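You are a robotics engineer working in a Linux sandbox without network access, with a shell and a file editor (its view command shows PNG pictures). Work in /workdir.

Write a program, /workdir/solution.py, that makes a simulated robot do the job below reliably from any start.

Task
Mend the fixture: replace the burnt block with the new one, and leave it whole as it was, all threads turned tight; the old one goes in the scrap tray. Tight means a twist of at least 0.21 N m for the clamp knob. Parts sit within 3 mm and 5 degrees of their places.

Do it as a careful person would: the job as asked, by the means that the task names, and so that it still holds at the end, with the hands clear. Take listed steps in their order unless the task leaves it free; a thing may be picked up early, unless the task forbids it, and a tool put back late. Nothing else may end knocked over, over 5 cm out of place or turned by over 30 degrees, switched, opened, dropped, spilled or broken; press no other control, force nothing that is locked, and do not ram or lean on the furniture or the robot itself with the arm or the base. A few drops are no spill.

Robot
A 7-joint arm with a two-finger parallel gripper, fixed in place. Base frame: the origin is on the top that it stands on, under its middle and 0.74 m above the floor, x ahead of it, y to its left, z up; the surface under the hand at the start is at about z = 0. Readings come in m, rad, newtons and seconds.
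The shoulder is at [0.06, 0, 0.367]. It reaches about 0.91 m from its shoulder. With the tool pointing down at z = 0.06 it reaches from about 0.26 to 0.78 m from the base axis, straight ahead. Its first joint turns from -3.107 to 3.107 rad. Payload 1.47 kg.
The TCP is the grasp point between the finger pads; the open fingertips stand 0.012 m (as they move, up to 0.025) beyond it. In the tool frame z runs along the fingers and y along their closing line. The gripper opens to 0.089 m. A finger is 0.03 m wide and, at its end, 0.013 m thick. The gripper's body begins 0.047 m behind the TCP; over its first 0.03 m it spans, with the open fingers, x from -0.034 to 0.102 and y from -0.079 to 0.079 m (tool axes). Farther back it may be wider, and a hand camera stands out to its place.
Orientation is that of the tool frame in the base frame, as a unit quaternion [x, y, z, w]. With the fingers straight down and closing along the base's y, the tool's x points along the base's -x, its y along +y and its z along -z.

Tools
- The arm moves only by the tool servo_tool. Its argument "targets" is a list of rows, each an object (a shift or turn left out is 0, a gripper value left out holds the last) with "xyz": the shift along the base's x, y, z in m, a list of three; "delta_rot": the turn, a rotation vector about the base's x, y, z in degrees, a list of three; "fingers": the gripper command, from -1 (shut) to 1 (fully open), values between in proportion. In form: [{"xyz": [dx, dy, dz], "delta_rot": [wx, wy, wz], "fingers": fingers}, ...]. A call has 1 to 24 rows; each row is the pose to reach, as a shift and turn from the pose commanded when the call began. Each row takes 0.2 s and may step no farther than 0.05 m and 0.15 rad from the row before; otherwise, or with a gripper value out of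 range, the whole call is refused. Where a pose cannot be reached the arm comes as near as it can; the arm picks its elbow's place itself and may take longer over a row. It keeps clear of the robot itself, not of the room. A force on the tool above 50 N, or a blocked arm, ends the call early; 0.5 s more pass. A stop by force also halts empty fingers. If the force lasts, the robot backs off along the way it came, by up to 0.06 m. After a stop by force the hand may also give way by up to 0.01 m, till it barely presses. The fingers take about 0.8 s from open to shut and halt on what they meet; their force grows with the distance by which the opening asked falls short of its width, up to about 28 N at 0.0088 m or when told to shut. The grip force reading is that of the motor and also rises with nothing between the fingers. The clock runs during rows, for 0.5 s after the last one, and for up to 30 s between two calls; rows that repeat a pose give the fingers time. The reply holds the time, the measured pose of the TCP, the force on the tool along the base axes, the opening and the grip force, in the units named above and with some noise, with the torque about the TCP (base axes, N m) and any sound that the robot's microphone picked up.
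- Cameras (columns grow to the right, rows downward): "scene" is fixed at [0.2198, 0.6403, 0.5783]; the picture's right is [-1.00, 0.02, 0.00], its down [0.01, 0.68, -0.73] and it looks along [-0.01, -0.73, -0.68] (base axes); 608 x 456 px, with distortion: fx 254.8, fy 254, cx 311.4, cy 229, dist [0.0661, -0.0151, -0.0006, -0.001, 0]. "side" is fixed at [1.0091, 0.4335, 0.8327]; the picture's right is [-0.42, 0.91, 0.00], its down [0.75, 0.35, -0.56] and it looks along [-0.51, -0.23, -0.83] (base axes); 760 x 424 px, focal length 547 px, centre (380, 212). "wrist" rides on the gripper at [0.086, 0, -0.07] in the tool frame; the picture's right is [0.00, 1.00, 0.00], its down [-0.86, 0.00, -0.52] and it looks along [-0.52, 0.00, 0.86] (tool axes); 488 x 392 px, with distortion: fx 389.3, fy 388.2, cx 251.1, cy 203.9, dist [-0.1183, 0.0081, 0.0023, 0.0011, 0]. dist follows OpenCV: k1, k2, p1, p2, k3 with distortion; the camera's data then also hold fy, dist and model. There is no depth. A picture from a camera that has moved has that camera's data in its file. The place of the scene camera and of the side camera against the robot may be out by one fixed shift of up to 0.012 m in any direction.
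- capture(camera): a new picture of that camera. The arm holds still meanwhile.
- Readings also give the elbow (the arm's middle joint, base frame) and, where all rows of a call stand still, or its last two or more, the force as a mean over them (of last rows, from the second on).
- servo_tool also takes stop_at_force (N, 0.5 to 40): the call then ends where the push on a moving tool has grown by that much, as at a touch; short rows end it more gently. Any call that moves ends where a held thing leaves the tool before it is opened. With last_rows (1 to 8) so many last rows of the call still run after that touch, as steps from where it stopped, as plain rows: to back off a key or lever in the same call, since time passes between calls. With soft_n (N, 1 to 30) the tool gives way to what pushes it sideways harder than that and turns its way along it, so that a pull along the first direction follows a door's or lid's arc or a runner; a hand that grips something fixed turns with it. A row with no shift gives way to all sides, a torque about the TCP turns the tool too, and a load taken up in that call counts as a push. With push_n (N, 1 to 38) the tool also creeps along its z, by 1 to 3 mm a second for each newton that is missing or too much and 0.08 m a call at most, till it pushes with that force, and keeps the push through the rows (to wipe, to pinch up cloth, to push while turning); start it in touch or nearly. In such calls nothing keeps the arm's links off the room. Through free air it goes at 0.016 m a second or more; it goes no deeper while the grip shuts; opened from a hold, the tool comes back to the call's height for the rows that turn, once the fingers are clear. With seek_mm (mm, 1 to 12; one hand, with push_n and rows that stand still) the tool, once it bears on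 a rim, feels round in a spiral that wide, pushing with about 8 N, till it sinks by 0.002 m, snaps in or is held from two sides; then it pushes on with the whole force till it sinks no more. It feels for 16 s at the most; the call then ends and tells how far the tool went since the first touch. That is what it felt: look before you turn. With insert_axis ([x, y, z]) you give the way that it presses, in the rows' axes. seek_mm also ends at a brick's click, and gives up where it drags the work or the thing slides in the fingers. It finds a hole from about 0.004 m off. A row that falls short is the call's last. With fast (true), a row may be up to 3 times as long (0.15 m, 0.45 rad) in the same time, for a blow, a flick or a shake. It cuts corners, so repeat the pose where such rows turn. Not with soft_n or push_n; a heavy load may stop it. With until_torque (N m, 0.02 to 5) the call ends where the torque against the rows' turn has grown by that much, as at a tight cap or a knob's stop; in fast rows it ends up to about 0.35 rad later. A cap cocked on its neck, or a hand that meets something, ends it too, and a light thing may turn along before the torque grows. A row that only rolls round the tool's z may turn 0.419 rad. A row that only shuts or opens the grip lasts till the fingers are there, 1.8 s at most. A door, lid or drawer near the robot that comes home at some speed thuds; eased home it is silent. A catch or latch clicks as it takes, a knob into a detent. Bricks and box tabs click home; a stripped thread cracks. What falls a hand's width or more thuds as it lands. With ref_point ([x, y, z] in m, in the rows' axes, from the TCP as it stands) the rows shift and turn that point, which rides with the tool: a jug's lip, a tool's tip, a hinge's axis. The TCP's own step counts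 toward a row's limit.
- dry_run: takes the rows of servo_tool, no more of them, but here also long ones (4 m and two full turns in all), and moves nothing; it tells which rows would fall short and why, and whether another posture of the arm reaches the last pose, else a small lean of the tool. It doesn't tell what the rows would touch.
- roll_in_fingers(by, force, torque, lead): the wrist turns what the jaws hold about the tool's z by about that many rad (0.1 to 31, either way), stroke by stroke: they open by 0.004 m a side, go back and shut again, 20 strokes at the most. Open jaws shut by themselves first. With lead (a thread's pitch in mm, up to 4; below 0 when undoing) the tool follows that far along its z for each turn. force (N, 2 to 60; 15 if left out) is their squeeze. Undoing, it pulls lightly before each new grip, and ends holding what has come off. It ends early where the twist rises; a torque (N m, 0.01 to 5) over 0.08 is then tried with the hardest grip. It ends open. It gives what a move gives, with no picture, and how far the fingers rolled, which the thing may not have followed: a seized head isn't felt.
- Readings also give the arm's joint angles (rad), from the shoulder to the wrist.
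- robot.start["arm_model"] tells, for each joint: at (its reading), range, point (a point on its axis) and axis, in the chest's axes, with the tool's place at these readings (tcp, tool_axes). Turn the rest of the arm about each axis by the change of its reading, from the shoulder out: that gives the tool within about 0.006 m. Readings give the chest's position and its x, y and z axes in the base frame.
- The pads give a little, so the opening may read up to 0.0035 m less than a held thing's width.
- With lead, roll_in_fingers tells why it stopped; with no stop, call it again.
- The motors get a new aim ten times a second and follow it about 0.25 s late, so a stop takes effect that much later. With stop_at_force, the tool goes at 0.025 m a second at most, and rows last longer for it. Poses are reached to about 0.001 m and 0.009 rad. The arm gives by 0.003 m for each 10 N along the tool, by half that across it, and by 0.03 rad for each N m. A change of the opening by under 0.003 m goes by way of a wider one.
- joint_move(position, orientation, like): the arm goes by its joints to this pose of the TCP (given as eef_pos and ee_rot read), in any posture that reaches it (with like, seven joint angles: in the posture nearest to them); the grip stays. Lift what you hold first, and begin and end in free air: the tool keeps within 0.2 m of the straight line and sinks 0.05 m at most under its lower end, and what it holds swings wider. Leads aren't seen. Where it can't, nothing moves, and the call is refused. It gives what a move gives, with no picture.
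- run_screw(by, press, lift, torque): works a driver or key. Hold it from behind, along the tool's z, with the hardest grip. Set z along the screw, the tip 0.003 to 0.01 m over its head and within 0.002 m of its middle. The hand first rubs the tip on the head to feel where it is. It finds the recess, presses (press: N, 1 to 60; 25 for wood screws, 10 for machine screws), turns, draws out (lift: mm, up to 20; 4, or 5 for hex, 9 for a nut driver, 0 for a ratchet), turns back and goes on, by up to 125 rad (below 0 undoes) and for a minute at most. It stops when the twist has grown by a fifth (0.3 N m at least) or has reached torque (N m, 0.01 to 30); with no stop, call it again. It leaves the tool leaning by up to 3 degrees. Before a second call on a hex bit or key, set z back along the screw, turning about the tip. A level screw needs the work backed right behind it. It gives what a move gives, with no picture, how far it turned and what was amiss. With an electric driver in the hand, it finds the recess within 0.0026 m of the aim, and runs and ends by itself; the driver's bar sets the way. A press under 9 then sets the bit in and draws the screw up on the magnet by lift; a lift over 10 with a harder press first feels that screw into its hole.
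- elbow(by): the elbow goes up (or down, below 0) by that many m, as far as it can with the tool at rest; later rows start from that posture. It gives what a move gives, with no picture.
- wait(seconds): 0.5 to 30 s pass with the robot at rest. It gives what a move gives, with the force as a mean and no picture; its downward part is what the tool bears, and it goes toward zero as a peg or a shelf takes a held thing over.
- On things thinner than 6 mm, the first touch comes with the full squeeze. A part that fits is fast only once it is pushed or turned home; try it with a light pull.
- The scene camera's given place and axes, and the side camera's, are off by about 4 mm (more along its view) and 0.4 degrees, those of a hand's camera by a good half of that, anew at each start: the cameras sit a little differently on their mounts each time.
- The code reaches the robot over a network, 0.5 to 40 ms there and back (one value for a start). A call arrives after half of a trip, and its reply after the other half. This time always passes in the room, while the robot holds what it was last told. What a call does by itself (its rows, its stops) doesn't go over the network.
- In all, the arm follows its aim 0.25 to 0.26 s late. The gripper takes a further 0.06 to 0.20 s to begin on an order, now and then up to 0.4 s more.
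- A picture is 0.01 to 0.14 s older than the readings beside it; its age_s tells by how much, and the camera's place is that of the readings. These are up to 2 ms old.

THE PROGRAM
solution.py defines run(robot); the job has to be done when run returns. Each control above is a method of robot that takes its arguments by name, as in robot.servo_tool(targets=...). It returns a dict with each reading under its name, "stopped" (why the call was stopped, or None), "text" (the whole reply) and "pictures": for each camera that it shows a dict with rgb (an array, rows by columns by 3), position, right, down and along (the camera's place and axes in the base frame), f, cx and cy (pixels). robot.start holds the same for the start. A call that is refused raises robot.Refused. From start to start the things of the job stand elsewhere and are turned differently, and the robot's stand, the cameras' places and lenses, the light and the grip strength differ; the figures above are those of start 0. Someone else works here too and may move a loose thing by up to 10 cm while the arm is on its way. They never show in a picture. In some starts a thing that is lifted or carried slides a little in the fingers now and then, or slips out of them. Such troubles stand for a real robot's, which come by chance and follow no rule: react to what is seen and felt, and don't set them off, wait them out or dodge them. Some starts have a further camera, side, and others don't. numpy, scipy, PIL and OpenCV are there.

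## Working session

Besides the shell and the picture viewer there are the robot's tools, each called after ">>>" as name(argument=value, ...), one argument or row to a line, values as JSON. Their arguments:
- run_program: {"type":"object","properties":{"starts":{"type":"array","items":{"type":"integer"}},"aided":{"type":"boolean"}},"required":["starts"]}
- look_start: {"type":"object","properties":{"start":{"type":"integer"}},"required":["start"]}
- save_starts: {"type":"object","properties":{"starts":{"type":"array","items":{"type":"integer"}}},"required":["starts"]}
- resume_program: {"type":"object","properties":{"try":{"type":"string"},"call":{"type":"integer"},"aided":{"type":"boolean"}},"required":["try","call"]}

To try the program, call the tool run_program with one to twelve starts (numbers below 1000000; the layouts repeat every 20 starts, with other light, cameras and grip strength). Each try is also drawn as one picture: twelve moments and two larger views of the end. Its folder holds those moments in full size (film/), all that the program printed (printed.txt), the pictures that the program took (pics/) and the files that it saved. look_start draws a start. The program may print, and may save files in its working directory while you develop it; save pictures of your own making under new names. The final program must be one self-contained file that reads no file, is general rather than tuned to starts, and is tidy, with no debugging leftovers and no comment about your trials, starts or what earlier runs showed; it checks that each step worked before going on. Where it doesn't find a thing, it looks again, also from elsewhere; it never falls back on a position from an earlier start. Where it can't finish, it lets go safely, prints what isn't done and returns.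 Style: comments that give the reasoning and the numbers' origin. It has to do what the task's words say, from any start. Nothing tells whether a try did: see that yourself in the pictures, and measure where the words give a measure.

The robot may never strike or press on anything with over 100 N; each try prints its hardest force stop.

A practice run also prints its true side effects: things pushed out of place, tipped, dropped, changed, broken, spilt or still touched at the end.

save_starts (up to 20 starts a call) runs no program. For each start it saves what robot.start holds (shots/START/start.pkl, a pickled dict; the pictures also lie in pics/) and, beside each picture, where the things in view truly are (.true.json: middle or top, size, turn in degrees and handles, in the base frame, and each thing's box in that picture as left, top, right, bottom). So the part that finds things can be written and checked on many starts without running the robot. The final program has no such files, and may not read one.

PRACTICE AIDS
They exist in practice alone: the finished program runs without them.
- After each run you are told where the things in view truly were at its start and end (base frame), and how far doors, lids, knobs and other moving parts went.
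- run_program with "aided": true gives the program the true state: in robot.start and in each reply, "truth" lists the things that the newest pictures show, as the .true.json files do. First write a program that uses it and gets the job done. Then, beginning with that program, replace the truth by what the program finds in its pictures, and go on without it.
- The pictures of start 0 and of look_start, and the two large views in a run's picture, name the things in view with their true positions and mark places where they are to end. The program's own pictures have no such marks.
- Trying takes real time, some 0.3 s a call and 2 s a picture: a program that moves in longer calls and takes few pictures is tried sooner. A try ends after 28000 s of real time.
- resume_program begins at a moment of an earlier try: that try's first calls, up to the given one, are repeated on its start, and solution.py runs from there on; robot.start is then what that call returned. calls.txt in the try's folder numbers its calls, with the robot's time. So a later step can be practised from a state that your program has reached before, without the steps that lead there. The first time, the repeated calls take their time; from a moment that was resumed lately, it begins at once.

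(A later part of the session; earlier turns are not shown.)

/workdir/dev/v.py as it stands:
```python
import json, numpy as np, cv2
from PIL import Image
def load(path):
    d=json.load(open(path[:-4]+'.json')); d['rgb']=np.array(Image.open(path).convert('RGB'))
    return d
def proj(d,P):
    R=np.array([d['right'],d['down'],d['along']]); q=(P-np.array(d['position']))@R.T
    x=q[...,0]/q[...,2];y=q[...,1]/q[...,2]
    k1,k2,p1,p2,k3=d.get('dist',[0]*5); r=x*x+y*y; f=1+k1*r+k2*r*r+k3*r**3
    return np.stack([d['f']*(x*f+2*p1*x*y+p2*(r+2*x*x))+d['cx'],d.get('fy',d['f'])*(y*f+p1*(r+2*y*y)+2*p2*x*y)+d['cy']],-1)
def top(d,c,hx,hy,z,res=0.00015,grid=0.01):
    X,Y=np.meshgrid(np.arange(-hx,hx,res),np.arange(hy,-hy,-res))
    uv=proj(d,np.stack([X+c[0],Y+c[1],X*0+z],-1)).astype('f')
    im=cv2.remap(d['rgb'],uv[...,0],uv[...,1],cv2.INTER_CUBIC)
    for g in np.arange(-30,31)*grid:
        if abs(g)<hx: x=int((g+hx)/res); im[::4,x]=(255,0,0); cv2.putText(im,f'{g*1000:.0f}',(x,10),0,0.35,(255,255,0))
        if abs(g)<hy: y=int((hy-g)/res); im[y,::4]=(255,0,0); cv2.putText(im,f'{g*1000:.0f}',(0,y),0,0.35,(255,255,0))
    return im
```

```bash
cd /workdir/dev; sed -n 1,420p p3_job.py
```

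```text
# ---------------------------------------------------------------- handling

# The hand's lean about its closing line (above 0 the camera goes up) at which it clears the bench.
LEAN_RANGE = (-35 * DEG, 56 * DEG)


def proper_grip(shape, yaw=0.0):
    """The tool, in the thing's frame: square over its middle, closing across its width."""
    return pointing_down((0, 0, shape.tips + fingertip(shape.size[1])), yaw)


def seat_cost(shape, k):
    """A part fits in any of its seats, but the plate goes back the way round that it was if the arm allows."""
    return 1.5 * k * (shape is PLATE)


def setting_down(grip):
    """The tool's orientation that sets a held thing down upright, or else as near to that as
    a quarter turn allows; and how many quarter turns it will then lack."""
    pitch = np.arctan2(grip[0, 2], -grip[2, 2])
    options = [(abs(quarters), abs(lean), lean) for quarters in (-2, -1, 0, 1, 2)
               for lean in [pitch + quarters * np.pi / 2] if abs(lean - np.clip(lean, *LEAN_RANGE)) < 3 * DEG]
    quarters, _, lean = min(options)
    return pointing_down((0, 0, 0), 0) @ pose(turn=(0, lean, 0)), quarters


def makeshift_grips(shape, T):
    """Grips (tool pose, width, cost) for a thing that lies toppled, askew or out of straight reach."""
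    if shape.is_round:
        across = np.arctan2(T[2, 1], T[2, 0]) + np.pi / 2
        lines = [(apply(level(0, 0, across + k * 30 * DEG), (1, 0, 0)), shape.size[1]) for k in range(12)]
    else:
        lines = [(sign * np.eye(3)[k], shape.size[k]) for k in (0, 1) for sign in (1, -1) if shape.size[k] < 0.06]
    shifts = np.insert(grid(*[np.arange(-24, 25, 1.5) * MM] * 2), 1, 0, axis=1)
    for (line, width), lean in itertools.product(lines, (0, 8, -8, 15, -15, 25, -25, 35, -35, 45, 55)):
        y = T[:3, :3] @ line
        if abs(y[2]) > np.sin(28 * DEG):
            continue
        z = unit(y * y[2] - UP)
        tool = np.eye(4)
        tool[:3] = np.c_[np.cross(y, z), y, z, apply(T, shape.handle.mean(0))]
        tool = backed_off(tool @ pose(turn=(0, lean * DEG, 0)), fingertip(width))
        grip = inv(tool) @ T
        later, quarters = setting_down(grip)
        # Shift the pads to cover most of the handle, yet stay off the bench both now and when setting down.
        tips = np.vstack([finger_points(width), finger_points(width + 2 * PLAY)])
        now, then = (apply(R, tips)[:, 2].min() + shifts @ R[2, :3] - shape.lowest(R @ grip) for R in (tool, later))
        off_pad = np.abs(apply(grip, shape.handle)[None] - shifts[:, None] - (fingertip(width) - 14 * MM) * UP)
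        covered = ((off_pad[..., 0] < 15 * MM) & (off_pad[..., 2] < 14 * MM)).mean(1)       # a pad is 30 by 28 mm
        # Higher or to one side, they may clear the tray's floor or the fixture's base.
        for margin, aside in grid((2, 7, POCKET_FLOOR + 1), (0, -7, 7, -14, 14)) * MM:
            merit = (covered - 40 * np.abs(shifts[:, 0] - aside)) * (now > margin) * (then > 2 * MM)
            if merit.max() > 0.15:
                yield tool @ pose(shifts[merit.argmax()]), width, 3 + 5 * quarters - 2 * merit.max() + 50 * abs(aside)
    if shape is PLATE and tilt(T) < 50 * DEG:       # by its bridge, from inside its recesses: needs no room round it
        for yaw in (-90 * DEG, 90 * DEG):
            yield T @ pointing_down((0, 0, 8 * MM + fingertip(BRIDGE * MM)), yaw), BRIDGE * MM, 2


class Hands(Bench):
    """Picking things up and putting them down."""

    def choose_grip(self, thing, seats):
        """The best grip as (tool pose, width): the proper one if it can be had, and can then reach a seat."""
        shape, T = thing.shape, thing.pose
        options = []
        if tilt(T) < 20 * DEG:
            for yaw in np.arange(0, 360, 30 if shape.is_round else 180) * DEG:
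                grip = proper_grip(shape, yaw)
                awkward = [2 * (abs(lean_and_twist(seat @ grip)[1]) > TWIST - 0.1) + seat_cost(shape, k)
                           for k, seat in enumerate(seats)]
                options.append((T @ grip, shape.size[1], min(awkward, default=0)))

        def effort(option):
            tool, width, cost = option
            return cost + max(self.effort(backed_off(tool, by), width + 2 * PLAY) for by in (0, 0.03))

        best = min(options, key=effort, default=None)
        if best is None or effort(best) > 2.5:
            best = min(options + list(makeshift_grips(shape, T)), key=effort, default=None)
        if best is None or effort(best) == np.inf:
            raise Trouble(f'the fingers have no room at the {thing.name}')
        if tilt(T) < 20 * DEG and not any(best is option for option in options):
            thing.cramped.append(T[:2, 3])
        return best[:2]

    def distance_to_others(self, thing, T):
        """How far the thing, lying at T, would be from everything else, as seen from above."""
        outline = apply(T, thing.shape.points) * (1, 1, 0) + 2 * MM * UP
        return min(solid.distance(apply(inv(S), outline)).min()
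                   for solid, S in self.solids([other for other in self.things if other is not thing]))

    def pick(self, thing, views, seats):
        """Grip the thing that the views have just shown, and lift it clear."""
        arm, shape = self.arm, thing.shape
        tool, width = self.choose_grip(thing, seats)
        depth = apply(inv(tool) @ thing.pose, shape.corners)[:, 2].min()
        arm.set_opening(width + 2 * PLAY)
        self.travel(backed_off(tool, fingertip(arm.opening) - depth + 12 * MM))
        # A last look from just above: it gives a second line of sight, and someone may have moved the thing.
        views = views + [self.look(thing)]
        T = fit_at_rest(shape, views, thing.pose)
        if likeness(shape, views, T) < LIKELY:      # lines of sight can miss each other by 1 mm: the close one counts
            T = fit_pose(shape, views[-1:], thing.pose, LYING_FLAT)
            if likeness(shape, views[-1:], T) < LIKELY or norm(T[:3, 3] - thing.pose[:3, 3]) > 3 * MM:
                raise Trouble(f'the {thing.name} is no longer as it was')
        if shape.is_round:      # the fit can't tell its turn about its own axis
            T = T @ level(0, 0, -heading(inv(thing.pose) @ T))
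        tool, thing.pose = T @ inv(thing.pose) @ tool, T
        self.close_on(thing, tool, width)
        self.lift()

    def close_on(self, thing, tool, width):
        arm = self.arm
        above = arm.tool
        if arm.feel_to(tool, 4):        # a fingertip is on something: grip just over that
            arm.feel_to(backed_off(arm.tool, 1 * MM), 10)
        else:
            arm.settle(tool)
        if norm(arm.tool[:3, 3] - tool[:3, 3]) < 8 * MM:
            arm.set_opening(0)
            if abs(arm.opening - width) < 3.5 * MM:
                self.held, arm.grip = thing, inv(arm.tool) @ thing.pose
                arm.grip[1, 3] -= apply(arm.grip, thing.shape.middle)[1]      # the fingers centre it
                return
            arm.set_opening(width + 2 * PLAY)
        self.failed.append(tool)
        arm.feel_to(above, 15)
        raise Trouble(f'the fingers did not get hold of the {thing.name}')

    def lift(self):
        """Straight up, gently in case it is caught, till the load is well clear of everything."""
        arm = self.arm
        by = next((by for by in np.arange(15, 90, 2) * MM if self.clearance([raised(arm.tool, by)])[0] > 12 * MM), 0.09)
        goal = in_reach(raised(arm.tool, by))
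        stopped = arm.feel_to(goal, 15)
        if stopped and arm.opening > 8 * MM:
            arm.do('wait', seconds=0.8)
        self.check_load()
        if stopped and goal[2, 3] - arm.tool[2, 3] > 5 * MM:
            thing = self.held
            self.let_go()
            raise Trouble(f'the {thing.name} is caught')

    def measure_grip(self, view):
        """See how the load sits in the fingers. The pads leave it free only to slide between them."""
        shape, arm = self.held.shape, self.arm

        def fitted(grip, x, z, pitch, spread):
            start = nudged(grip, np.array([x * MM, 0, z * MM, 0, pitch * DEG, 0]), (0, 0, shape.tips + 3 * MM))
            T = fit_edges(shape, [view], lambda x: view.tool @ nudged(start, x, shape.middle), spread)
            return likeness(shape, [view], T), inv(view.tool) @ T

        def bettered(match, grip, slides):
            loose = (8 * MM, 0.7 * MM, 8 * MM, 1.5 * DEG, 15 * DEG, 1.5 * DEG)
            slid = max((fitted(grip, *slide, loose) for slide in slides), key=lambda match: match[0])
            return slid if slid[0] > match[0] + 0.08 else match

        best = fitted(arm.grip, 0, 0, 0, (1.5 * MM, 0.7 * MM, 1.5 * MM, 1 * DEG, 3 * DEG, 1.5 * DEG))
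        if best[0] < SURE:
            best = bettered(best, arm.grip, grid((-6, 0, 6), (0, 6), (-20, 0, 20)))
        if best[0] < SURE and shape is PLATE:       # the fit may have caught on the wrong cross edges
            best = bettered(best, best[1], grid((-12, -6, 6, 12), (0,), (0,)))
        seen = best[0] >= LIKELY - 0.1      # in the hand's shade it shows fewer of its edges
        if seen:
            arm.grip = best[1]
        return seen

    def let_go(self):
        """Open the fingers and draw them off the thing."""
        arm, thing = self.arm, self.held
        thing.pose, self.held = arm.tool @ arm.grip, None
        depth = apply(arm.grip, thing.shape.corners)[:, 2].min()
        arm.set_opening(arm.opening + 2 * PLAY)
        arm.feel_to(in_reach(backed_off(arm.tool, fingertip(arm.opening) - depth + 20 * MM)), 15)

    def set_down(self, spots, in_tray=False):
        """Lower the load at the best of these (xy, yaw, outward lean, cost) till it rests, and let go."""
        arm, shape = self.arm, self.held.shape

        def tool_at(xy, yaw, lean):
            leaning = pose(turn=lean * np.cross(outward(np.r_[xy, 0]), UP))
            T = leaning @ level(0, 0, yaw) @ setting_down(arm.grip)[0] @ arm.grip
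            return raised(shape.resting(T, xy), in_tray * TRAY_FLOOR * MM) @ inv(arm.grip)

        least, best = np.inf, None
        for *spot, cost in sorted(spots, key=lambda spot: spot[-1]):
            if cost < least:
                effort = cost + self.effort(raised(tool_at(*spot), 3 * MM), arm.opening + 2 * PLAY, gap=0)
                if effort < least:
                    least, best = effort, spot
        if best is None:
            raise Trouble(f'there is no room to set the {self.held.name} down')
        self.travel(in_reach(raised(tool_at(*best), 15 * MM + in_tray * TRAY.size[2])))
        above, view = arm.tool, self.look(self.held)
        sure = self.measure_grip(view)
        if in_tray and view.share('mat', apply(self.tray.pose, TRAY_FACE)) > 0.1:
            print('the scrap tray is no longer where it was')
            return self.park()          # to look for it with an empty hand
        tool = tool_at(*best)
        arm.feel_to(raised(tool, above[2, 3] - tool[2, 3]), 6)
        arm.feel_to(raised(tool, -8 * MM), 4)
        self.check_load()
        if sure and arm.tool[2, 3] - tool[2, 3] > 6 * MM:
            self.failed.append(raised(tool, 3 * MM))
            arm.feel_to(above, 15)
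            raise Trouble(f'something lies where the {self.held.name} was to go')
        self.let_go()

    def park(self):
        """Set the load down on bare mat: near by, in easy reach, and with up to 5 cm of room round it."""
        arm, shape = self.arm, self.held.shape
        cells = np.insert(bench_cells(MAP_CELL), 2, 2 * MM, axis=2)
        room = (cv2.distanceTransform(self.free.astype(np.uint8), cv2.DIST_L2, 5) - 0.5) * MAP_CELL
        for solid, T in self.solids(self.things) + [(solid, np.eye(4)) for solid in STAND]:
            room[self.free] = np.minimum(room[self.free], solid.distance(apply(inv(T), cells[self.free])))
        places = cells[::3, ::3][room[::3, ::3] > 25 * MM][:, :2]
        # If it will still lie toppled, the next grip has to lean: that needs mid reach, and the arm's plane.
        tool, quarters = setting_down(arm.grip)
        toppled = quarters > 0
        far, way = norm(places - SHOULDER[:2], axis=1), unit(places - SHOULDER[:2])
        easy = (0.38, 0.48) if toppled else (0.32, 0.58)
        costs = 3 * norm(places - arm.tool[:2, 3], axis=1) + (10 + 10 * toppled) * np.abs(far - np.clip(far, *easy))
        costs += sum(2 * (norm(places - xy, axis=1) < 0.06) for xy in self.held.cramped)

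        def fingertips(width):
            aside = width / 2 + PLAY + 13 * MM
            return grid((-15 * MM, 15 * MM), (-aside, aside), (fingertip(width),))

        # The fingers need room both to let it go, and to come for it again with the proper grip.
        fingers = apply(inv(arm.grip), fingertips(arm.opening))
        if not toppled and not shape.is_round:
            fingers = np.vstack([fingers, apply(proper_grip(shape), fingertips(shape.size[1]))])

        def room_round(points):
            at = ((places[:, None] + points[:, :2] - BENCH_CORNER) / MAP_CELL).round().astype(int)
            return room[tuple(np.clip(at, 0, np.array(room.shape) - 1).T)].min(0)

        spots = []
        for turn in np.arange(-180, 180, 15) * DEG:
            yaw = heading(arm.tool) + np.pi + turn
            T = shape.resting(level(0, 0, yaw) @ tool @ arm.grip, np.zeros(2))
            askew = 1.5 * toppled * np.abs(way @ (np.sin(yaw), -np.cos(yaw)))
            left = np.minimum(room_round(apply(T, shape.points)), room_round(apply(T, fingers)) + 10 * MM)
            spots += [(xy, yaw, 0, cost + 0.2 * abs(turn) - 25 * min(gap, 0.05))
                      for xy, cost, gap in zip(places, costs + askew, left) if gap > 14 * MM and cost < 3 + 2 * toppled]
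        self.set_down(spots)

    def scrap(self):
        """Lay the load on the floor of the scrap tray; a leaning hand reaches farther."""
        tray = self.tray.pose
        spots = [(apply(tray, offset)[:2], heading(tray) + k * np.pi / 2, lean, 20 * norm(offset) + lean)
                 for offset in grid((-24, 0, 24), (-14, 0, 14), (0,)) * MM for k in range(4)
                 for lean in np.array([0, 6, 12, 18, 25]) * DEG]
        self.set_down(spots, in_tray=True)

    def fit(self, seats, stages):
        """Lower the load into the best of its seats. stages: the heights (mm) of its foot at which it engages."""
        arm, shape = self.arm, self.held.shape
        clear = (stages[0] + 12) * MM - seats[0][2, 3]

        def effort(k):
            if np.arccos(-np.clip(arm.grip[2, 2], -1, 1)) > 12 * DEG:
                return np.inf
            return seat_cost(shape, k) + self.effort(raised(seats[k] @ inv(arm.grip), clear))

        k = min(range(len(seats)), key=effort)
        crosswise = abs(arm.opening - shape.size[1]) < 3.5 * MM and (shape.is_round or abs(arm.grip[1, 1]) > 0.9)
        if effort(k) == np.inf or not crosswise:
            return self.park()          # to take it again with a better grip
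        self.travel(raised(seats[k] @ inv(arm.grip), clear))
        above = arm.tool
        # If a fresh grip can't be made out either, the picture is at fault; the way down is felt in any case.
        self.held.doubted = not self.measure_grip(self.look(self.held)) and not self.held.doubted
        if self.held.doubted or effort(k) == np.inf:
            return self.park()
        seated = seats[k] @ inv(arm.grip)
        tips = apply(seated, finger_points(arm.opening))[:, 2].min() - seats[k][2, 3]
        if tips < shape.tips - 4 * MM:
            return self.park()

        def short():
            self.check_load()
            return arm.tool[2, 3] - seated[2, 3] > 2 * MM

        for stage in stages:
            goal = raised(seated, (stage + 2.5) * MM - seats[k][2, 3])
            if arm.feel_to(goal, 5):
                break
            arm.settle(goal, about=arm.grip[:3, 3])
        arm.feel_to(raised(seated, -3 * MM), 5)
        if short():
            arm.do('servo_tool', targets=[{}] * 2, push_n=8, seek_mm=3)
        if short():
            arm.feel_to(above, 15)
            self.check_load()
            raise Trouble(f'the {self.held.name} did not go in')
        self.let_go()


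# ---------------------------------------------------------------- the job

TIGHTEN_TO = 0.36       # N m; the task asks for 0.21, and a mean of eight readings is good to 0.04


class Job(Hands):

    def persist(self, step, tries=12):
        """Repeat a step till it says that it is done."""
        for _ in range(tries):
            try:
                if step():
                    return
            except Trouble as trouble:
                print(f'{trouble}; trying again')
        raise Stuck('it kept going wrong')

    def bring(self, thing, is_there, put, seats=()):
        """Move a thing till a fresh look shows it where it belongs."""
        def step():
            self.unwind(2.9 if self.held else 2)        # the joints end at 3.05 rad; a load goes high only if it must
            if not self.held:
                views = self.locate(thing)
                if is_there(thing.pose):
                    return True
                if thing is self.knob and self.on_thread(thing.pose):
                    self.unscrew()
                else:
                    self.pick(thing, views, seats)
            if self.held:
                put()
            return False

        self.persist(step, 16)

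    def put_aside(self, thing):
        self.bring(thing, lambda T: self.distance_to_others(thing, T) > 8 * MM, self.park)

    def in_tray(self, T):
        """Looks at the tray afresh; that is done now, as a load is never to be carried high."""
        self.locate(self.tray)
        offset = apply(inv(self.tray.pose) @ T, BURNT.corners)
        return (np.abs(offset[:, :2]) < TRAY.size[:2] / 2 + 2 * MM).all() and offset[:, 2].min() < 10 * MM

    @staticmethod
    def sits_at(T, seat):
        """Well within the task's 3 mm and 5 degrees; the blocks and the plate look alike when turned end for end."""
        return (norm(T[:2, 3] - seat[:2, 3]) < 2.5 * MM and abs(T[2, 3] - seat[2, 3]) < 2 * MM
                and tilt(T) < 3 * DEG and abs(wrapped(heading(T) - heading(seat), np.pi)) < 4.5 * DEG)

    def on_thread(self, T):
        on_axis = norm(T[:2, 3] - self.frame[:2, 3]) < 3.5 * MM and tilt(T) < 10 * DEG
        return on_axis and T[2, 3] < (THREAD_START + 2.5) * MM

    def grip_knob(self, twist=0.0):
        """Put the open fingers round the knob, with the tool's axis on the stud's."""
        arm = self.arm
        tool = tool_pose(np.r_[self.frame[:2, 3], self.knob.pose[2, 3] + proper_grip(KNOB)[2, 3]], twist)
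        arm.set_opening(KNOB.size[1] + 2 * PLAY)
        self.travel(raised(tool, 30 * MM))
        if arm.feel_to(tool, 5):
            arm.feel_to(raised(tool, 30 * MM), 15)
            raise Trouble('the fingers met something on their way round the knob')
        arm.settle(tool)

    def leave_knob(self):
        self.arm.set_opening(KNOB.size[1] + 2 * PLAY)
        self.arm.feel_to(raised(self.arm.tool, 35 * MM), 15)

    def unscrew(self):
        """One spell of undoing, about 2.5 turns; ends holding the knob if it has come off."""
        arm = self.arm
        self.grip_knob()
        start = arm.tool[2, 3]
        stopped = arm.do('roll_in_fingers', by=-31, lead=-PITCH, force=25)
        self.knob.pose = level(*self.frame[:2, 3], 0, min(self.knob.pose[2, 3] + arm.tool[2, 3] - start, STUD_TOP * MM))
        if stopped and abs(arm.opening - KNOB.size[1]) < 3.5 * MM:
            arm.set_opening(0)
            self.held, arm.grip = self.knob, inv(proper_grip(KNOB))
            self.lift()
        else:
            self.leave_knob()

    def tighten(self):
        """One spell of doing the knob up; says whether it is now tight and down on the plate."""
        arm = self.arm
        self.put_knob_on()
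        self.grip_knob()
        start = arm.tool[2, 3]
        stopped = arm.do('roll_in_fingers', by=31, lead=PITCH, torque=0.2, force=25)
        self.knob.pose = self.seat(max((self.knob.pose[2, 3] + arm.tool[2, 3] - start) / MM, KNOB_SEAT))
        self.leave_knob()
        if not stopped:
            return False
        self.locate(self.knob)
        if self.knob.pose[2, 3] > (KNOB_SEAT + 2.5) * MM:
            self.put_aside(self.knob)
            raise Trouble('the knob jammed before it was down')
        return self.turn_home()

    def turn_home(self):
        """The roll's own stop acts on single readings, which chatter by 0.1 N m: go on by their mean."""
        arm = self.arm
        self.grip_knob(-1.0)
        idle = []
        for _ in range(8):
            arm.do('wait', seconds=0.5)
            idle.append(arm.reply['wrist_torque'][2])
        arm.set_opening(0)
        readings, turned_by = [0.0] * 8, 0
        while turned_by < 120 and np.mean(readings[-8:]) < TIGHTEN_TO:
            step = 3.0 if np.mean(readings[-3:]) < 0.15 else 1.25       # near the end a degree adds 0.015 N m
            if arm.do('servo_tool', targets=[{'delta_rot': [0, 0, -step]}]):
                break
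            turned_by += step
            readings.append(arm.reply['wrist_torque'][2] - np.mean(idle))
        self.torque = np.mean(readings[-8:])
        self.leave_knob()
```

```bash
cd /workdir/dev; sed -n 420,480p p3_job.py; cat sim.py
```

```text
        self.leave_knob()
        return self.torque >= TIGHTEN_TO

    def put_knob_on(self):
        seats = [self.seat(THREAD_START) @ level(0, 0, k * 30 * DEG) for k in range(12)]
        self.bring(self.knob, self.on_thread, lambda: self.fit(seats, [STUD_TOP]), seats)

    def put_in_seat(self, thing, seat, stages):
        seats = [seat, seat @ level(0, 0, np.pi)]
        self.bring(thing, lambda T: self.sits_at(T, seat), lambda: self.fit(seats, stages), seats)

    def put_in_pocket(self, block, x):
        self.put_in_seat(block, self.seat(POCKET_FLOOR, x), [RIM_TOP])

    def put_plate_on(self):
        """It goes over the stud first, and then its recesses go over the blocks' tops."""
        self.put_in_seat(self.plate, self.seat(PLATE_SEAT), [STUD_TOP, POCKET_FLOOR + 20])

    def steps(self):
        return [
            ('find the fixture, the new block and the tray', lambda: self.persist(lambda: self.survey() or True, 3)),
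            ('take the knob off', lambda: self.put_aside(self.knob)),
            ('take the plate off', lambda: self.put_aside(self.plate)),
            ('scrap the burnt block', lambda: self.bring(self.burnt, self.in_tray, self.scrap)),
            ('fit the new block', lambda: self.put_in_pocket(self.new, self.pocket)),
            ('check the other block', lambda: self.put_in_pocket(self.sound, -self.pocket)),
            ('put the plate on', self.put_plate_on),
            ('put the knob on and tighten it', lambda: self.persist(self.tighten)),
        ]

    def withdraw(self):
        """Leave nothing in the hand, and the hand clear."""
        for _ in range(3):
            with contextlib.suppress(Trouble):
                if self.held:
                    self.park()
        with contextlib.suppress(Trouble):
            if self.held:               # no bare mat can be reached: set it down on whatever is below
                self.arm.feel_to(raised(self.arm.tool, -self.arm.tool[2, 3]), 4)
                self.let_go()
            self.rise()


def run(robot):
    job = Job(robot)
    steps = job.steps()
    try:
        while steps:
            steps[0][1]()
            print('done:', steps.pop(0)[0])
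        print(f'The fixture is mended; the knob took {job.torque:.2f} N m.')
    except Exception as reason:         # Stuck, or anything unforeseen: either way the hand must still let go
        print(f'Stopped: {reason}. Not done: {", ".join(name for name, _ in steps)}.')
    job.withdraw()
# geometry-only test of the planner: parts are moved / toppled at random, and the real bring() logic must get them home
from tl import *
import prog, sys, builtins, collections
def parse(line):
    m=re.search(r'\[(.*?)\] yaw (\S+)',line); x=eval(m[1]); return level(x[0]*MM,x[1]*MM,float(m[2])*DEG,0)
def layouts():
    out={}
    for f in sorted(glob.glob('../runs/*/log.txt')):
        run=f.split('/')[2]
        if int(run[:3])<14: continue
        L=open(f).read().split('\n'); k=[i for i,l in enumerate(L) if l.startswith(' survey: frame')]
        if not k: continue
        k=k[0]; s=int(run.split('start')[1])
        if os.path.exists(f'../shots/{s}/start.pkl'): out[s]=(run,[parse(L[k+i]) for i in range(4)],int(L[k+3].split('pocket')[1]))
    return out
def prepare(s):
    run,(frame,leaf,tray,new),pocket=LAY[s]
    P=pickle.load(open(f'../shots/{s}/start.pkl','rb'))['pictures']
    outline=bench_outline([View(p,mount,np.eye(4),.089) if n=='wrist' else View(p) for n,p in P.items()])
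    cells=np.insert(bench_cells(MAP_CELL),2,.002,axis=2)
    free=(outline.distance(cells)<0)&(norm(cells[...,:2]-frame[:2,3],axis=-1)<.5)
    for solid,T in [(BASE,frame),(TRAY.solids[0],tray),(BLOCK.solids[0],new)]+[(x,leaf) for x in LEAFLET.solids]:
        free&=solid.distance(apply(inv(T),cells))>.005
    return outline,free
import v as _v
class Log(list): pass
class FakeArm(Arm):
    def __init__(s,T): s.tool=s.before=T; s.mount=mount; s.opening=.089; s.grip=None; s.twist=lean_and_twist(T)[1]; s.joints=[0]*7; s.reply={'grasp_force':20}
    def do(s,*a,**k): return None
    def follow(s,path,**o):
        s.before=s.tool; s.tool=path[-1]
        if o.get('stop_at_force')==4 and s.job.held: s.tool=raised(s.tool,8*MM)
        s.twist=lean_and_twist(s.tool)[1]
    def set_opening(s,o): s.opening=min(o,.089)
    def raise_elbow(s): pass
prog.fit_at_rest=lambda shape,views,T:T
prog.likeness=lambda *a:1
class Dummy:
    def share(s,*a): return 0
class Sim(Job):
    def __init__(s,start,prep):
        run,(frame,leaf,tray,new),s.pocket=LAY[start]
        class R: start=s0
        Bench.__init__(s,R) if False else None
        s.arm=FakeArm(tool_pose(np.r_[frame[:2,3],.2],0)); s.arm.job=s
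        s.outline,free=prep; s.free=free.copy(); s.frame=frame
        s.leaflet=Thing('leaflet',LEAFLET,leaf); s.tray=Thing('scrap tray',TRAY,tray)
        s.knob=Thing('knob',KNOB,s.seat(KNOB_SEAT)); s.plate=Thing('guide plate',PLATE,s.seat(PLATE_SEAT))
        s.burnt=Thing('burnt block',BURNT,s.seat(POCKET_FLOOR,s.pocket)); s.sound=Thing('sound block',BLOCK,s.seat(POCKET_FLOOR,-s.pocket))
        s.new=Thing('new block',BLOCK,new); s.parts=[s.knob,s.plate,s.burnt,s.sound,s.new]; s.things=s.parts+[s.tray,s.leaflet]
        s.held=None; s.failed=[]; s.cramped=[]; s.log=[]
    def look(s,at=None): return Dummy()
    def locate(s,thing):
        try: s.viewpoint(apply(thing.pose,thing.shape.middle),.13)
        except Trouble as t: s.log.append('noview')
        return []
    def measure_grip(s,v): return True
    def close_on(s,thing,tool,width):
        s.arm.follow([tool]); s.arm.opening=width; s.held,s.arm.grip=thing,inv(tool)@thing.pose
        s.log.append(f'pick{width*1000:.0f}/{norm(lean_and_twist(tool)[0])/DEG:.0f}')
    def let_go(s):
        t=s.held; Job.let_go(s)
        if t.shape.lowest(t.pose)<10*MM:
            T=t.pose if t is s.knob and tilt(t.pose)>30*DEG else levelled(t.shape,t.pose)
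            t.pose=raised(T,-t.shape.lowest(T)); t.pose=pose((*s.rng.normal(0,.7*MM,2),0))@t.pose
            s.log.append(f'down{np.round(t.pose[:2,3]*1000).astype(int).tolist()}t{tilt(t.pose)/DEG:.0f}')
        else: t.pose=raised(t.pose,3*MM); s.log.append('seat')
    def unscrew(s):
        s.arm.follow([tool_pose(np.r_[s.frame[:2,3],.054+proper_grip(KNOB)[2,3]],0)]); s.arm.opening=.032
        s.held,s.arm.grip=s.knob,inv(proper_grip(KNOB)); s.lift()
    def disturb(s,t,mode):
        rng=s.rng; base=t.pose[:2,3]
        if mode=='drop': base=base+(s.frame[:2,3]-base)*rng.random()
        for _ in range(300):
            a=rng.uniform(0,6.283); xy=base+rng.uniform(.02,.1)*np.array([np.cos(a),np.sin(a)])
            rest=np.eye(4) if mode=='move' or t is s.plate else t.shape.rests[rng.integers(len(t.shape.rests))]
            T=t.shape.resting(level(0,0,heading(t.pose)+rng.uniform(-1,1)*(.5 if mode=='move' or t is s.plate else 3.14))@rest,xy)
            P=apply(T,t.shape.points)
            if s.distance_to_others(t,T)>1*MM and s.outline.distance(P).max()<-.01 and STAND[0].distance(P).min()>.005 and s.tray.shape.solids[0].distance(apply(inv(s.tray.pose),P)).min()>0 and .15<radius(T[:3,3])<.72:
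                t.pose=T; s.log.append(f'{mode}{np.round(xy*1000).astype(int).tolist()}t{tilt(T)/DEG:.0f}d{s.distance_to_others(t,T)*1000:.0f}'); return
def one(job,mode):
    out=[]
    for name,thing,step in (('knob off',None,lambda:job.put_aside(job.knob)),('plate off',None,lambda:job.put_aside(job.plate)),
        ('scrap',job.burnt if mode=='drop' else None,lambda:job.bring(job.burnt,lambda T:norm(T[:2,3]-job.tray.pose[:2,3])<.05,job.scrap)),
        ('new',job.new,lambda:job.put_in_pocket(job.new,job.pocket)),('plate',job.plate,job.put_plate_on),('knob',job.knob,job.put_knob_on)):
        job.log=[]; prog.print=lambda *a:job.log.append('!'+a[0][:34])
        if thing: job.disturb(thing,mode)
        try: step(); ok=True
        except Stuck: ok=False
        out.append((name,ok,job.log))
        if not ok: break
    return out
LAY=layouts()
def go(a):
    s,mode,seeds=a; prep=prepare(s); res=[]
    for seed in seeds:
        job=Sim(s,prep); job.rng=np.random.default_rng(seed*100003+s)
        res+=[(s,seed,*o) for o in one(job,mode)]
    return res
if __name__=='__main__':
    from multiprocessing import Pool
    mode=sys.argv[1]; seeds=range(int(sys.argv[2]),int(sys.argv[3])); starts=[int(a) for a in sys.argv[4:]] or sorted(LAY)
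    with Pool(2) as p: res=sum(p.map(go,[(s,mode,seeds) for s in starts],1),[])
    print(len(starts),'starts',collections.Counter((r[2],sum(l.startswith('pick') for l in r[4]) if r[3] else 'FAIL') for r in res).most_common())
    for r in res:
        if not r[3] or sum(l.startswith(('pick','!')) for l in r[4])>(2 if mode=='move' else 4): print(r[:4],' '.join(r[4][:9]))
```

```bash
cd /workdir/dev; sed -n 1,330p p2_robot.py
```

```text
# ---------------------------------------------------------------- the arm's build

class Trouble(Exception):
    """A step went wrong in a way that a new look and a new try may mend."""


class Stuck(Exception):
    """The job can't go on."""


# From the robot's data sheet and arm model.
SHOULDER = np.array([0.06, 0.0, 0.367])
UPPER_ARM, FOREARM = 0.2977, 0.3512
WRIST_BACK, WRIST_ASIDE = 0.247, 0.076      # the wrist's centre, from the TCP
REACH = 0.635           # shoulder to wrist; the stretched arm has 0.649
FOLDED = 0.16           # the same, with the elbow 0.1 rad from its end
NEAREST = 0.21          # the TCP from the shoulder's axis; only low down can leaning fingers get nearer
TWIST = 2.65            # the last joint ends at 3.05 rad
FULL_OPENING = 0.089
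HIGH = 0.37             # TCP height at which the fingertips are 8 cm over the leaflet, the tallest thing
# The robot's own column and the overhanging plate of its stand, the latter as the side camera shows it.
STAND = [box(320, 355, 0, 100, y=42), box(150, 150, 0, 450, x=60)]
# A mast stands on that plate's rear left corner. The arm's middle needs this much room from the mast's:
# 25 mm for the mast, 60 mm for a link, and 40 mm that the controller keeps between them.
MAST, MAST_ROOM = np.array([-0.112, 0.17]), 0.125
# The hand as balls (x, y, z, radius; mm, tool frame): body, camera, side box, wrist.
HAND = np.array([(0, 0, -85, 46), (0, 48, -72, 32), (0, -48, -72, 32), (45, 0, -80, 36), (78, 0, -85, 34),
                 (92, 0, -58, 16), (-35, 0, -95, 35), (0, 0, -140, 52), (0, 0, -195, 55), (0, 0, -247, 60)]) * MM
# The forearm as balls (from the wrist toward the elbow, to the arm's right, radius; mm): it is cranked.
FOREARM_BALLS = np.array([(0, -10, 62), (0, 60, 67), (45, 55, 62), (90, 45, 60), (160, 20, 65)]) * MM


def bearing(point):
    return np.arctan2(point[1], point[0] - SHOULDER[0])


def radius(point):
    return norm(point[:2] - SHOULDER[:2])


def outward(point):
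    return unit((point - SHOULDER) * (1, 1, 0))


def wrist_centre(T):
    along, out = T[:3, 2], outward(T[:3, 3])
    return T[:3, 3] - WRIST_BACK * along - WRIST_ASIDE * unit(out - along * (out @ along))


def elbow_above(wrist):
    """Where the elbow is when it is as high as it can be."""
    span = min(norm(wrist - SHOULDER), UPPER_ARM + FOREARM)
    way = unit(wrist - SHOULDER)
    ahead = (UPPER_ARM ** 2 - FOREARM ** 2 + span ** 2) / (2 * span)
    return SHOULDER + ahead * way + np.sqrt(max(UPPER_ARM ** 2 - ahead ** 2, 0)) * unit(UP - way * way[2])


def forearm_centres(T):
    wrist = wrist_centre(T)
    back = unit(elbow_above(wrist) - wrist)
    return wrist + FOREARM_BALLS[:, :2] @ (back, unit(np.cross(back, T[:3, 2])))


def wrist_bend(T):
    """The tool's angle to the forearm's axis, in the arm's plane and across it.
    That axis dips 12.75 degrees more than the line from the elbow."""
    wrist = wrist_centre(T)
    out = outward(wrist)
    tool, forearm = (np.arctan2(-way[2], way @ out) for way in (T[:3, 2], wrist - elbow_above(wrist)))
    return tool - forearm - 12.75 * DEG, abs(np.arcsin(T[:3, 2] @ np.cross(UP, out)))


def mast_gap(T):
    return norm(np.linspace(elbow_above(wrist_centre(T)), T[:3, 3], 15)[:, :2] - MAST, axis=1).min() - MAST_ROOM


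def stretch(T):
    return norm(wrist_centre(T) - SHOULDER)


def in_reach(T):
    """T, moved toward the shoulder's axis or away from it as far as the arm needs."""
    while stretch(T) > REACH and radius(T[:3, 3]) > 2 * NEAREST:
        T = pose(-2 * MM * outward(T[:3, 3])) @ T
    while stretch(T) < FOLDED:
        T = pose(2 * MM * outward(T[:3, 3])) @ T
    return T


def lean_and_twist(T):
    """The tool's lean (a rotation vector, in axes that turn with the arm) and the last joint's angle."""
    local = (pose(turn=(0, 0, -bearing(T[:3, 3]))) @ T)[:3, :3]
    lean = unit(np.cross(-UP, local[:, 2])) * np.arccos(np.clip(-local[2, 2], -1, 1))
    return lean, wrapped(-heading(pose(turn=-lean)[:3, :3] @ local))


def tool_pose(point, twist, lean=(0, 0, 0)):
    """The inverse of lean_and_twist."""
    return level(*point[:2], bearing(point), point[2]) @ pose(turn=lean) @ pointing_down((0, 0, 0), np.pi - twist)


def backed_off(T, by):
    return T @ pose((0, 0, -by))


def straight(A, B, stride=0.03):
    """Poses from A to B (without A), close enough together to be rows of one move."""
    turn = turn_between(A, B)
    count = int(max(norm(B[:3, 3] - A[:3, 3]) / stride, norm(turn) / 0.12)) + 1
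    return [nudged(A, np.r_[B[:3, 3] - A[:3, 3], turn] * (k + 1) / count) for k in range(count)]


def arc(A, B, twist, height, bulge):
    """Poses from A to B: up to the height, round the shoulder's axis, and down.
    The twist runs on from the last joint's reading, so that it never meets its end."""
    def polar(T):
        return np.r_[bearing(T[:3, 3]), radius(T[:3, 3]), np.r_[lean_and_twist(T)]]

    start, end = polar(A), polar(B)
    start[-1] = twist + wrapped(start[-1] - twist)
    count = int(max(norm(B[:2, 3] - A[:2, 3]) / 0.02, abs(end[-1] - start[-1]) / 0.2, 2))
    straightens = wrist_bend(A)[0] * wrist_bend(B)[0] < 0      # with a sideways lean the wrist would flip there
    nearest = np.interp(height, (0.1, 0.3), (NEAREST, NEAREST + 0.06))      # higher up, the hand is beside the column
    corners = [A]
    for share in np.linspace(0, 1, count + 1):
        angle, far, *lean, twist = start + share * (end - start)
        if straightens:
            lean[0] = np.interp(share, (0, 0.3, 0.7, 1), (start[2], 0, 0, end[2]))
        far = max(far + bulge * np.sin(np.pi * share), nearest)
        point = np.array([SHOULDER[0] + far * np.cos(angle), far * np.sin(angle), height])
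        corners.append(in_reach(tool_pose(point, twist, lean)))
    corners.append(B)
    return [T for a, b in zip(corners, corners[1:]) for T in straight(a, b)]


def finger_points(opening):
    """Points on both fingers; at the tips so close together that no wall of the tray fits between."""
    tip, half = fingertip(opening) / MM, opening / 2 / MM
    finger = np.vstack([grid(np.linspace(-15, 15, 7), np.linspace(half, half + 13, 4), (tip,)),
                        grid((-15, 0, 15), (half, half + 13), (tip - 14,)),
                        grid((-16, 16), (half + 30,), (tip - 30, tip - 50))]) * MM
    return np.vstack([finger, finger * (1, -1, 1)])


class Arm:
    """The robot's controls, in terms of tool poses."""

    def __init__(self, robot):
        self.robot = robot
        self.note(robot.start)
        self.mount = inv(self.tool) @ camera_pose(robot.start['pictures']['wrist'])
        self.correction = np.eye(4)         # the true hand camera, in the frame of the stated one
        self.before = self.tool             # where the last move began
        self.grip = None                    # the held thing's pose in the tool frame

    def note(self, reply):
        self.reply = reply
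        self.tool = pose(reply['eef_pos'], Rotation.from_quat(reply['ee_rot']).as_rotvec())
        self.opening = reply['width']
        self.joints = reply['joint angles']
        self.twist = self.joints[-1]
        return reply['stopped']

    def do(self, control, **arguments):
        """Call a control; returns why it stopped, or None."""
        try:
            return self.note(getattr(self.robot, control)(**arguments))
        except self.robot.Refused as refusal:
            raise Trouble(f'{control} was refused: {refusal}')

    def view(self, picture):
        return View(picture, self.mount, self.correction, self.opening)

    def picture(self, camera):
        return self.robot.capture(camera=camera)['pictures'][camera]

    def follow(self, path, **options):
        """Run the poses as rows. They count from the measured pose, which makes up for any sag."""
        start = self.before = self.tool
        for first in range(0, len(path), 24):
            leg = path[first:first + 24]
            rows = [{'xyz': (T[:3, 3] - start[:3, 3]).tolist(), 'delta_rot': (turn_between(start, T) / DEG).tolist()}
                    for T in leg]
            stopped = self.do('servo_tool', targets=rows, **options)
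            if stopped:
                return stopped
            start = leg[-1]
        return None

    def feel_to(self, goal, force):
        """A slow straight move that ends at a touch; says whether it did."""
        return bool(self.follow(straight(self.tool, goal, 5 * MM), stop_at_force=force))

    def settle(self, goal, about=(0, 0, 0), force=6):
        """Bring a point of the tool frame to within 0.45 mm: a single move misses by up to 1 mm."""
        for _ in range(7):
            miss, askew = apply(goal, about) - apply(self.tool, about), norm(turn_between(self.tool, goal))
            if norm(miss[:2]) < 0.45 * MM and abs(miss[2]) < 0.8 * MM and askew < 0.6 * DEG:
                break
            if self.feel_to(goal, force):
                break

    def set_opening(self, opening):
        self.do('servo_tool', targets=[{'fingers': float(np.clip(2 * opening / FULL_OPENING - 1, -1, 1))}])

    def raise_elbow(self):
        """Clearances are reckoned with the elbow up; swung aside, it could meet the leaflet or a wall."""
        for allowed in (3 * MM, 15 * MM, 15 * MM):
            lack = elbow_above(wrist_centre(self.tool))[2] - self.reply['elbow'][2]
            if lack > allowed:
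                self.do('elbow', by=float(lack + 3 * MM))

    def swing(self, T, like):
        """Go to T by the joints, in the posture nearest to these angles."""
        orientation = Rotation.from_matrix(T[:3, :3]).as_quat().tolist()
        self.do('joint_move', position=T[:3, 3].tolist(), orientation=orientation, like=np.array(like).tolist())


# ---------------------------------------------------------------- the bench

class Thing:
    def __init__(self, name, shape, T=None):
        self.name, self.shape, self.pose = name, shape, T
        self.cramped = []       # places (xy) where it could be had only with a makeshift grip
        self.doubted = False    # whether the last look at it in the fingers told nothing


PLAY = 10 * MM          # between each open finger and the thing
MAP_CELL = 5 * MM


class Bench:
    """What stands where, and how the hand gets about among it."""

    def __init__(self, robot):
        self.arm = Arm(robot)
        self.cameras = [name for name in robot.start['pictures'] if name != 'wrist']
        self.overviews = [View(robot.start['pictures'][name]) for name in self.cameras]
        self.overviews.append(self.arm.view(robot.start['pictures']['wrist']))
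        self.outline = bench_outline(self.overviews)
        self.frame = None                   # the pose of the fixture's base
        self.leaflet = Thing('leaflet', LEAFLET)
        self.tray = Thing('scrap tray', TRAY)
        self.knob = Thing('knob', KNOB)
        self.plate = Thing('guide plate', PLATE)
        self.burnt = Thing('burnt block', BURNT)
        self.sound = Thing('sound block', BLOCK)
        self.new = Thing('new block', BLOCK)
        self.parts = [self.knob, self.plate, self.burnt, self.sound, self.new]
        self.things = self.parts + [self.tray, self.leaflet]
        self.held = None
        self.free = np.zeros(bench_cells(MAP_CELL).shape[:2], bool)     # where bare mat was seen
        self.failed = []                    # tool poses that led to trouble

    # -- room

    def solids(self, things):
        """(solid, pose) of the fixture's base and of those things that lie at a known place."""
        placed = [(solid, thing.pose) for thing in things if thing.pose is not None and thing is not self.held
                  for solid in thing.shape.walls]
        return placed + [(solid, self.frame) for solid in FRAME if self.frame is not None]

    def clearance(self, poses, opening=None):
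        """Over these tool poses: the least gap at the fingers and the load, and that at the hand and forearm."""
        fine = finger_points(self.arm.opening if opening is None else opening)
        if self.held:
            fine = np.vstack([fine, apply(self.arm.grip, self.held.shape.points)])
        centres = np.array([np.vstack([apply(T, fine), apply(T, HAND[:, :3]), forearm_centres(T)]) for T in poses])
        distance = centres[..., 2].copy()
        for solid, T in self.solids(self.things):
            distance = np.minimum(distance, solid.distance(apply(inv(T), centres)))
        hand = np.s_[:, :-len(FOREARM_BALLS)]       # the arm itself keeps its links off its stand
        for solid in STAND:
            distance[hand] = np.minimum(distance[hand], solid.distance(centres[hand]))
        room = distance[:, len(fine):] - np.r_[HAND[:, 3], FOREARM_BALLS[:, 2]]
        return distance[:, :len(fine)].min(), min(room.min(), *map(mast_gap, poses))

    def effort(self, T, opening=None, gap=0.8 * MM):
        """What speaks against a tool pose; infinite where it can't be taken."""
        lean, twist = lean_and_twist(T)
        if not FOLDED < stretch(T) < REACH or abs(twist) > TWIST or (radius(T[:3, 3]) < NEAREST and T[2, 3] > 0.1):
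            return np.inf
        fine, room = self.clearance([T], opening)
        if fine < gap or room < 0:
            return np.inf
        tried = sum(norm(T[:3, 3] - F[:3, 3]) < 15 * MM and norm(turn_between(T, F)) < 12 * DEG for F in self.failed)
        overhang = (self.outline.distance(apply(T, HAND[:, :3])) + HAND[:, 3]).max()
        # A sideways lean uses up travel of the last joint; with the wrist nearly straight, it may flip it over.
        bend, sideways = wrist_bend(T)
        flips = sideways > max(8 * DEG, 3 * bend) or bend < 0 and norm(lean) > 15 * DEG
        return (0.1 * abs(twist - self.arm.twist) + max(abs(twist) + 1.2 * sideways - 2, 0) + norm(lean) + 1.5 * flips
                + max(1 - room / (30 * MM), 0) + max(overhang / 0.1, 0) + tried)

    def travel(self, goal):
        """Go there by the lowest clear way: what slips from low down stays upright and near."""
        arm = self.arm
        ends = min(*self.clearance([arm.tool, goal]), 15 * MM) - 1.5 * MM
        lowest = max(arm.tool[2, 3], goal[2, 3])
        heights = [lowest + by for by in (0, 0.02, 0.04, 0.07, 0.12, 0.2) if lowest + by < HIGH] + [max(HIGH, lowest)]
        bulges = {bulge: abs(bulge) / 2 for bulge in (0, -0.03, -0.06, 0.06, -0.14, 0.14)}
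        if self.held:                   # keep it 10 cm in from the bench's edge
            for bulge in bulges:
                way = np.array(arc(arm.tool, goal, arm.twist, lowest, bulge))[:, :3, 3]
                bulges[bulge] += max(self.outline.distance(way).max() + 0.1, 0)
        ways = sorted(itertools.product(heights, bulges), key=lambda way: way[0] + bulges[way[1]])
        paths = (arc(arm.tool, goal, arm.twist, *way) for way in ways)
        if norm(goal[:3, 3] - arm.tool[:3, 3]) < 0.12 and norm(turn_between(arm.tool, goal)) < 15 * DEG:
            paths = itertools.chain([straight(arm.tool, goal)], paths)
        path = next((path for path in paths if min(self.clearance(path)) >= ends), None)
        stopped = arm.follow(path + [goal]) if path else 'no way there is clear'    # the last row lets it come to rest
        self.check_load()
        if stopped or norm(arm.tool[:3, 3] - goal[:3, 3]) > 6 * MM or norm(turn_between(arm.tool, goal)) > 3 * DEG:
            self.failed.append(goal)
            raise Trouble(f'the hand did not get to {goal[:3, 3].round(3)}: {stopped or "it fell short"}')
        arm.raise_elbow()

    def rise(self):
        """Up to where nothing is in the way. Close to its column the arm first goes outward; close to
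        the mast it can't rise far, so there it also goes ahead, once the fingers are higher than the leaflet."""
        arm = self.arm
        point = arm.tool[:3, 3]
        if radius(point) < 0.28 and point[2] < 0.25:
            way_out = straight(arm.tool, pose((0.3 - radius(point)) * outward(point) + 0.04 * UP) @ arm.tool)
            if min(self.clearance(way_out)) > 0:
                arm.follow(way_out)
        lack = max(HIGH - arm.tool[2, 3], 0)
        goals = [in_reach(pose((ahead, 0, lack)) @ arm.tool) for ahead in np.arange(0, 0.3, 0.02)]
        goal = next((T for T in goals if mast_gap(T) > 0), goals[0])
```

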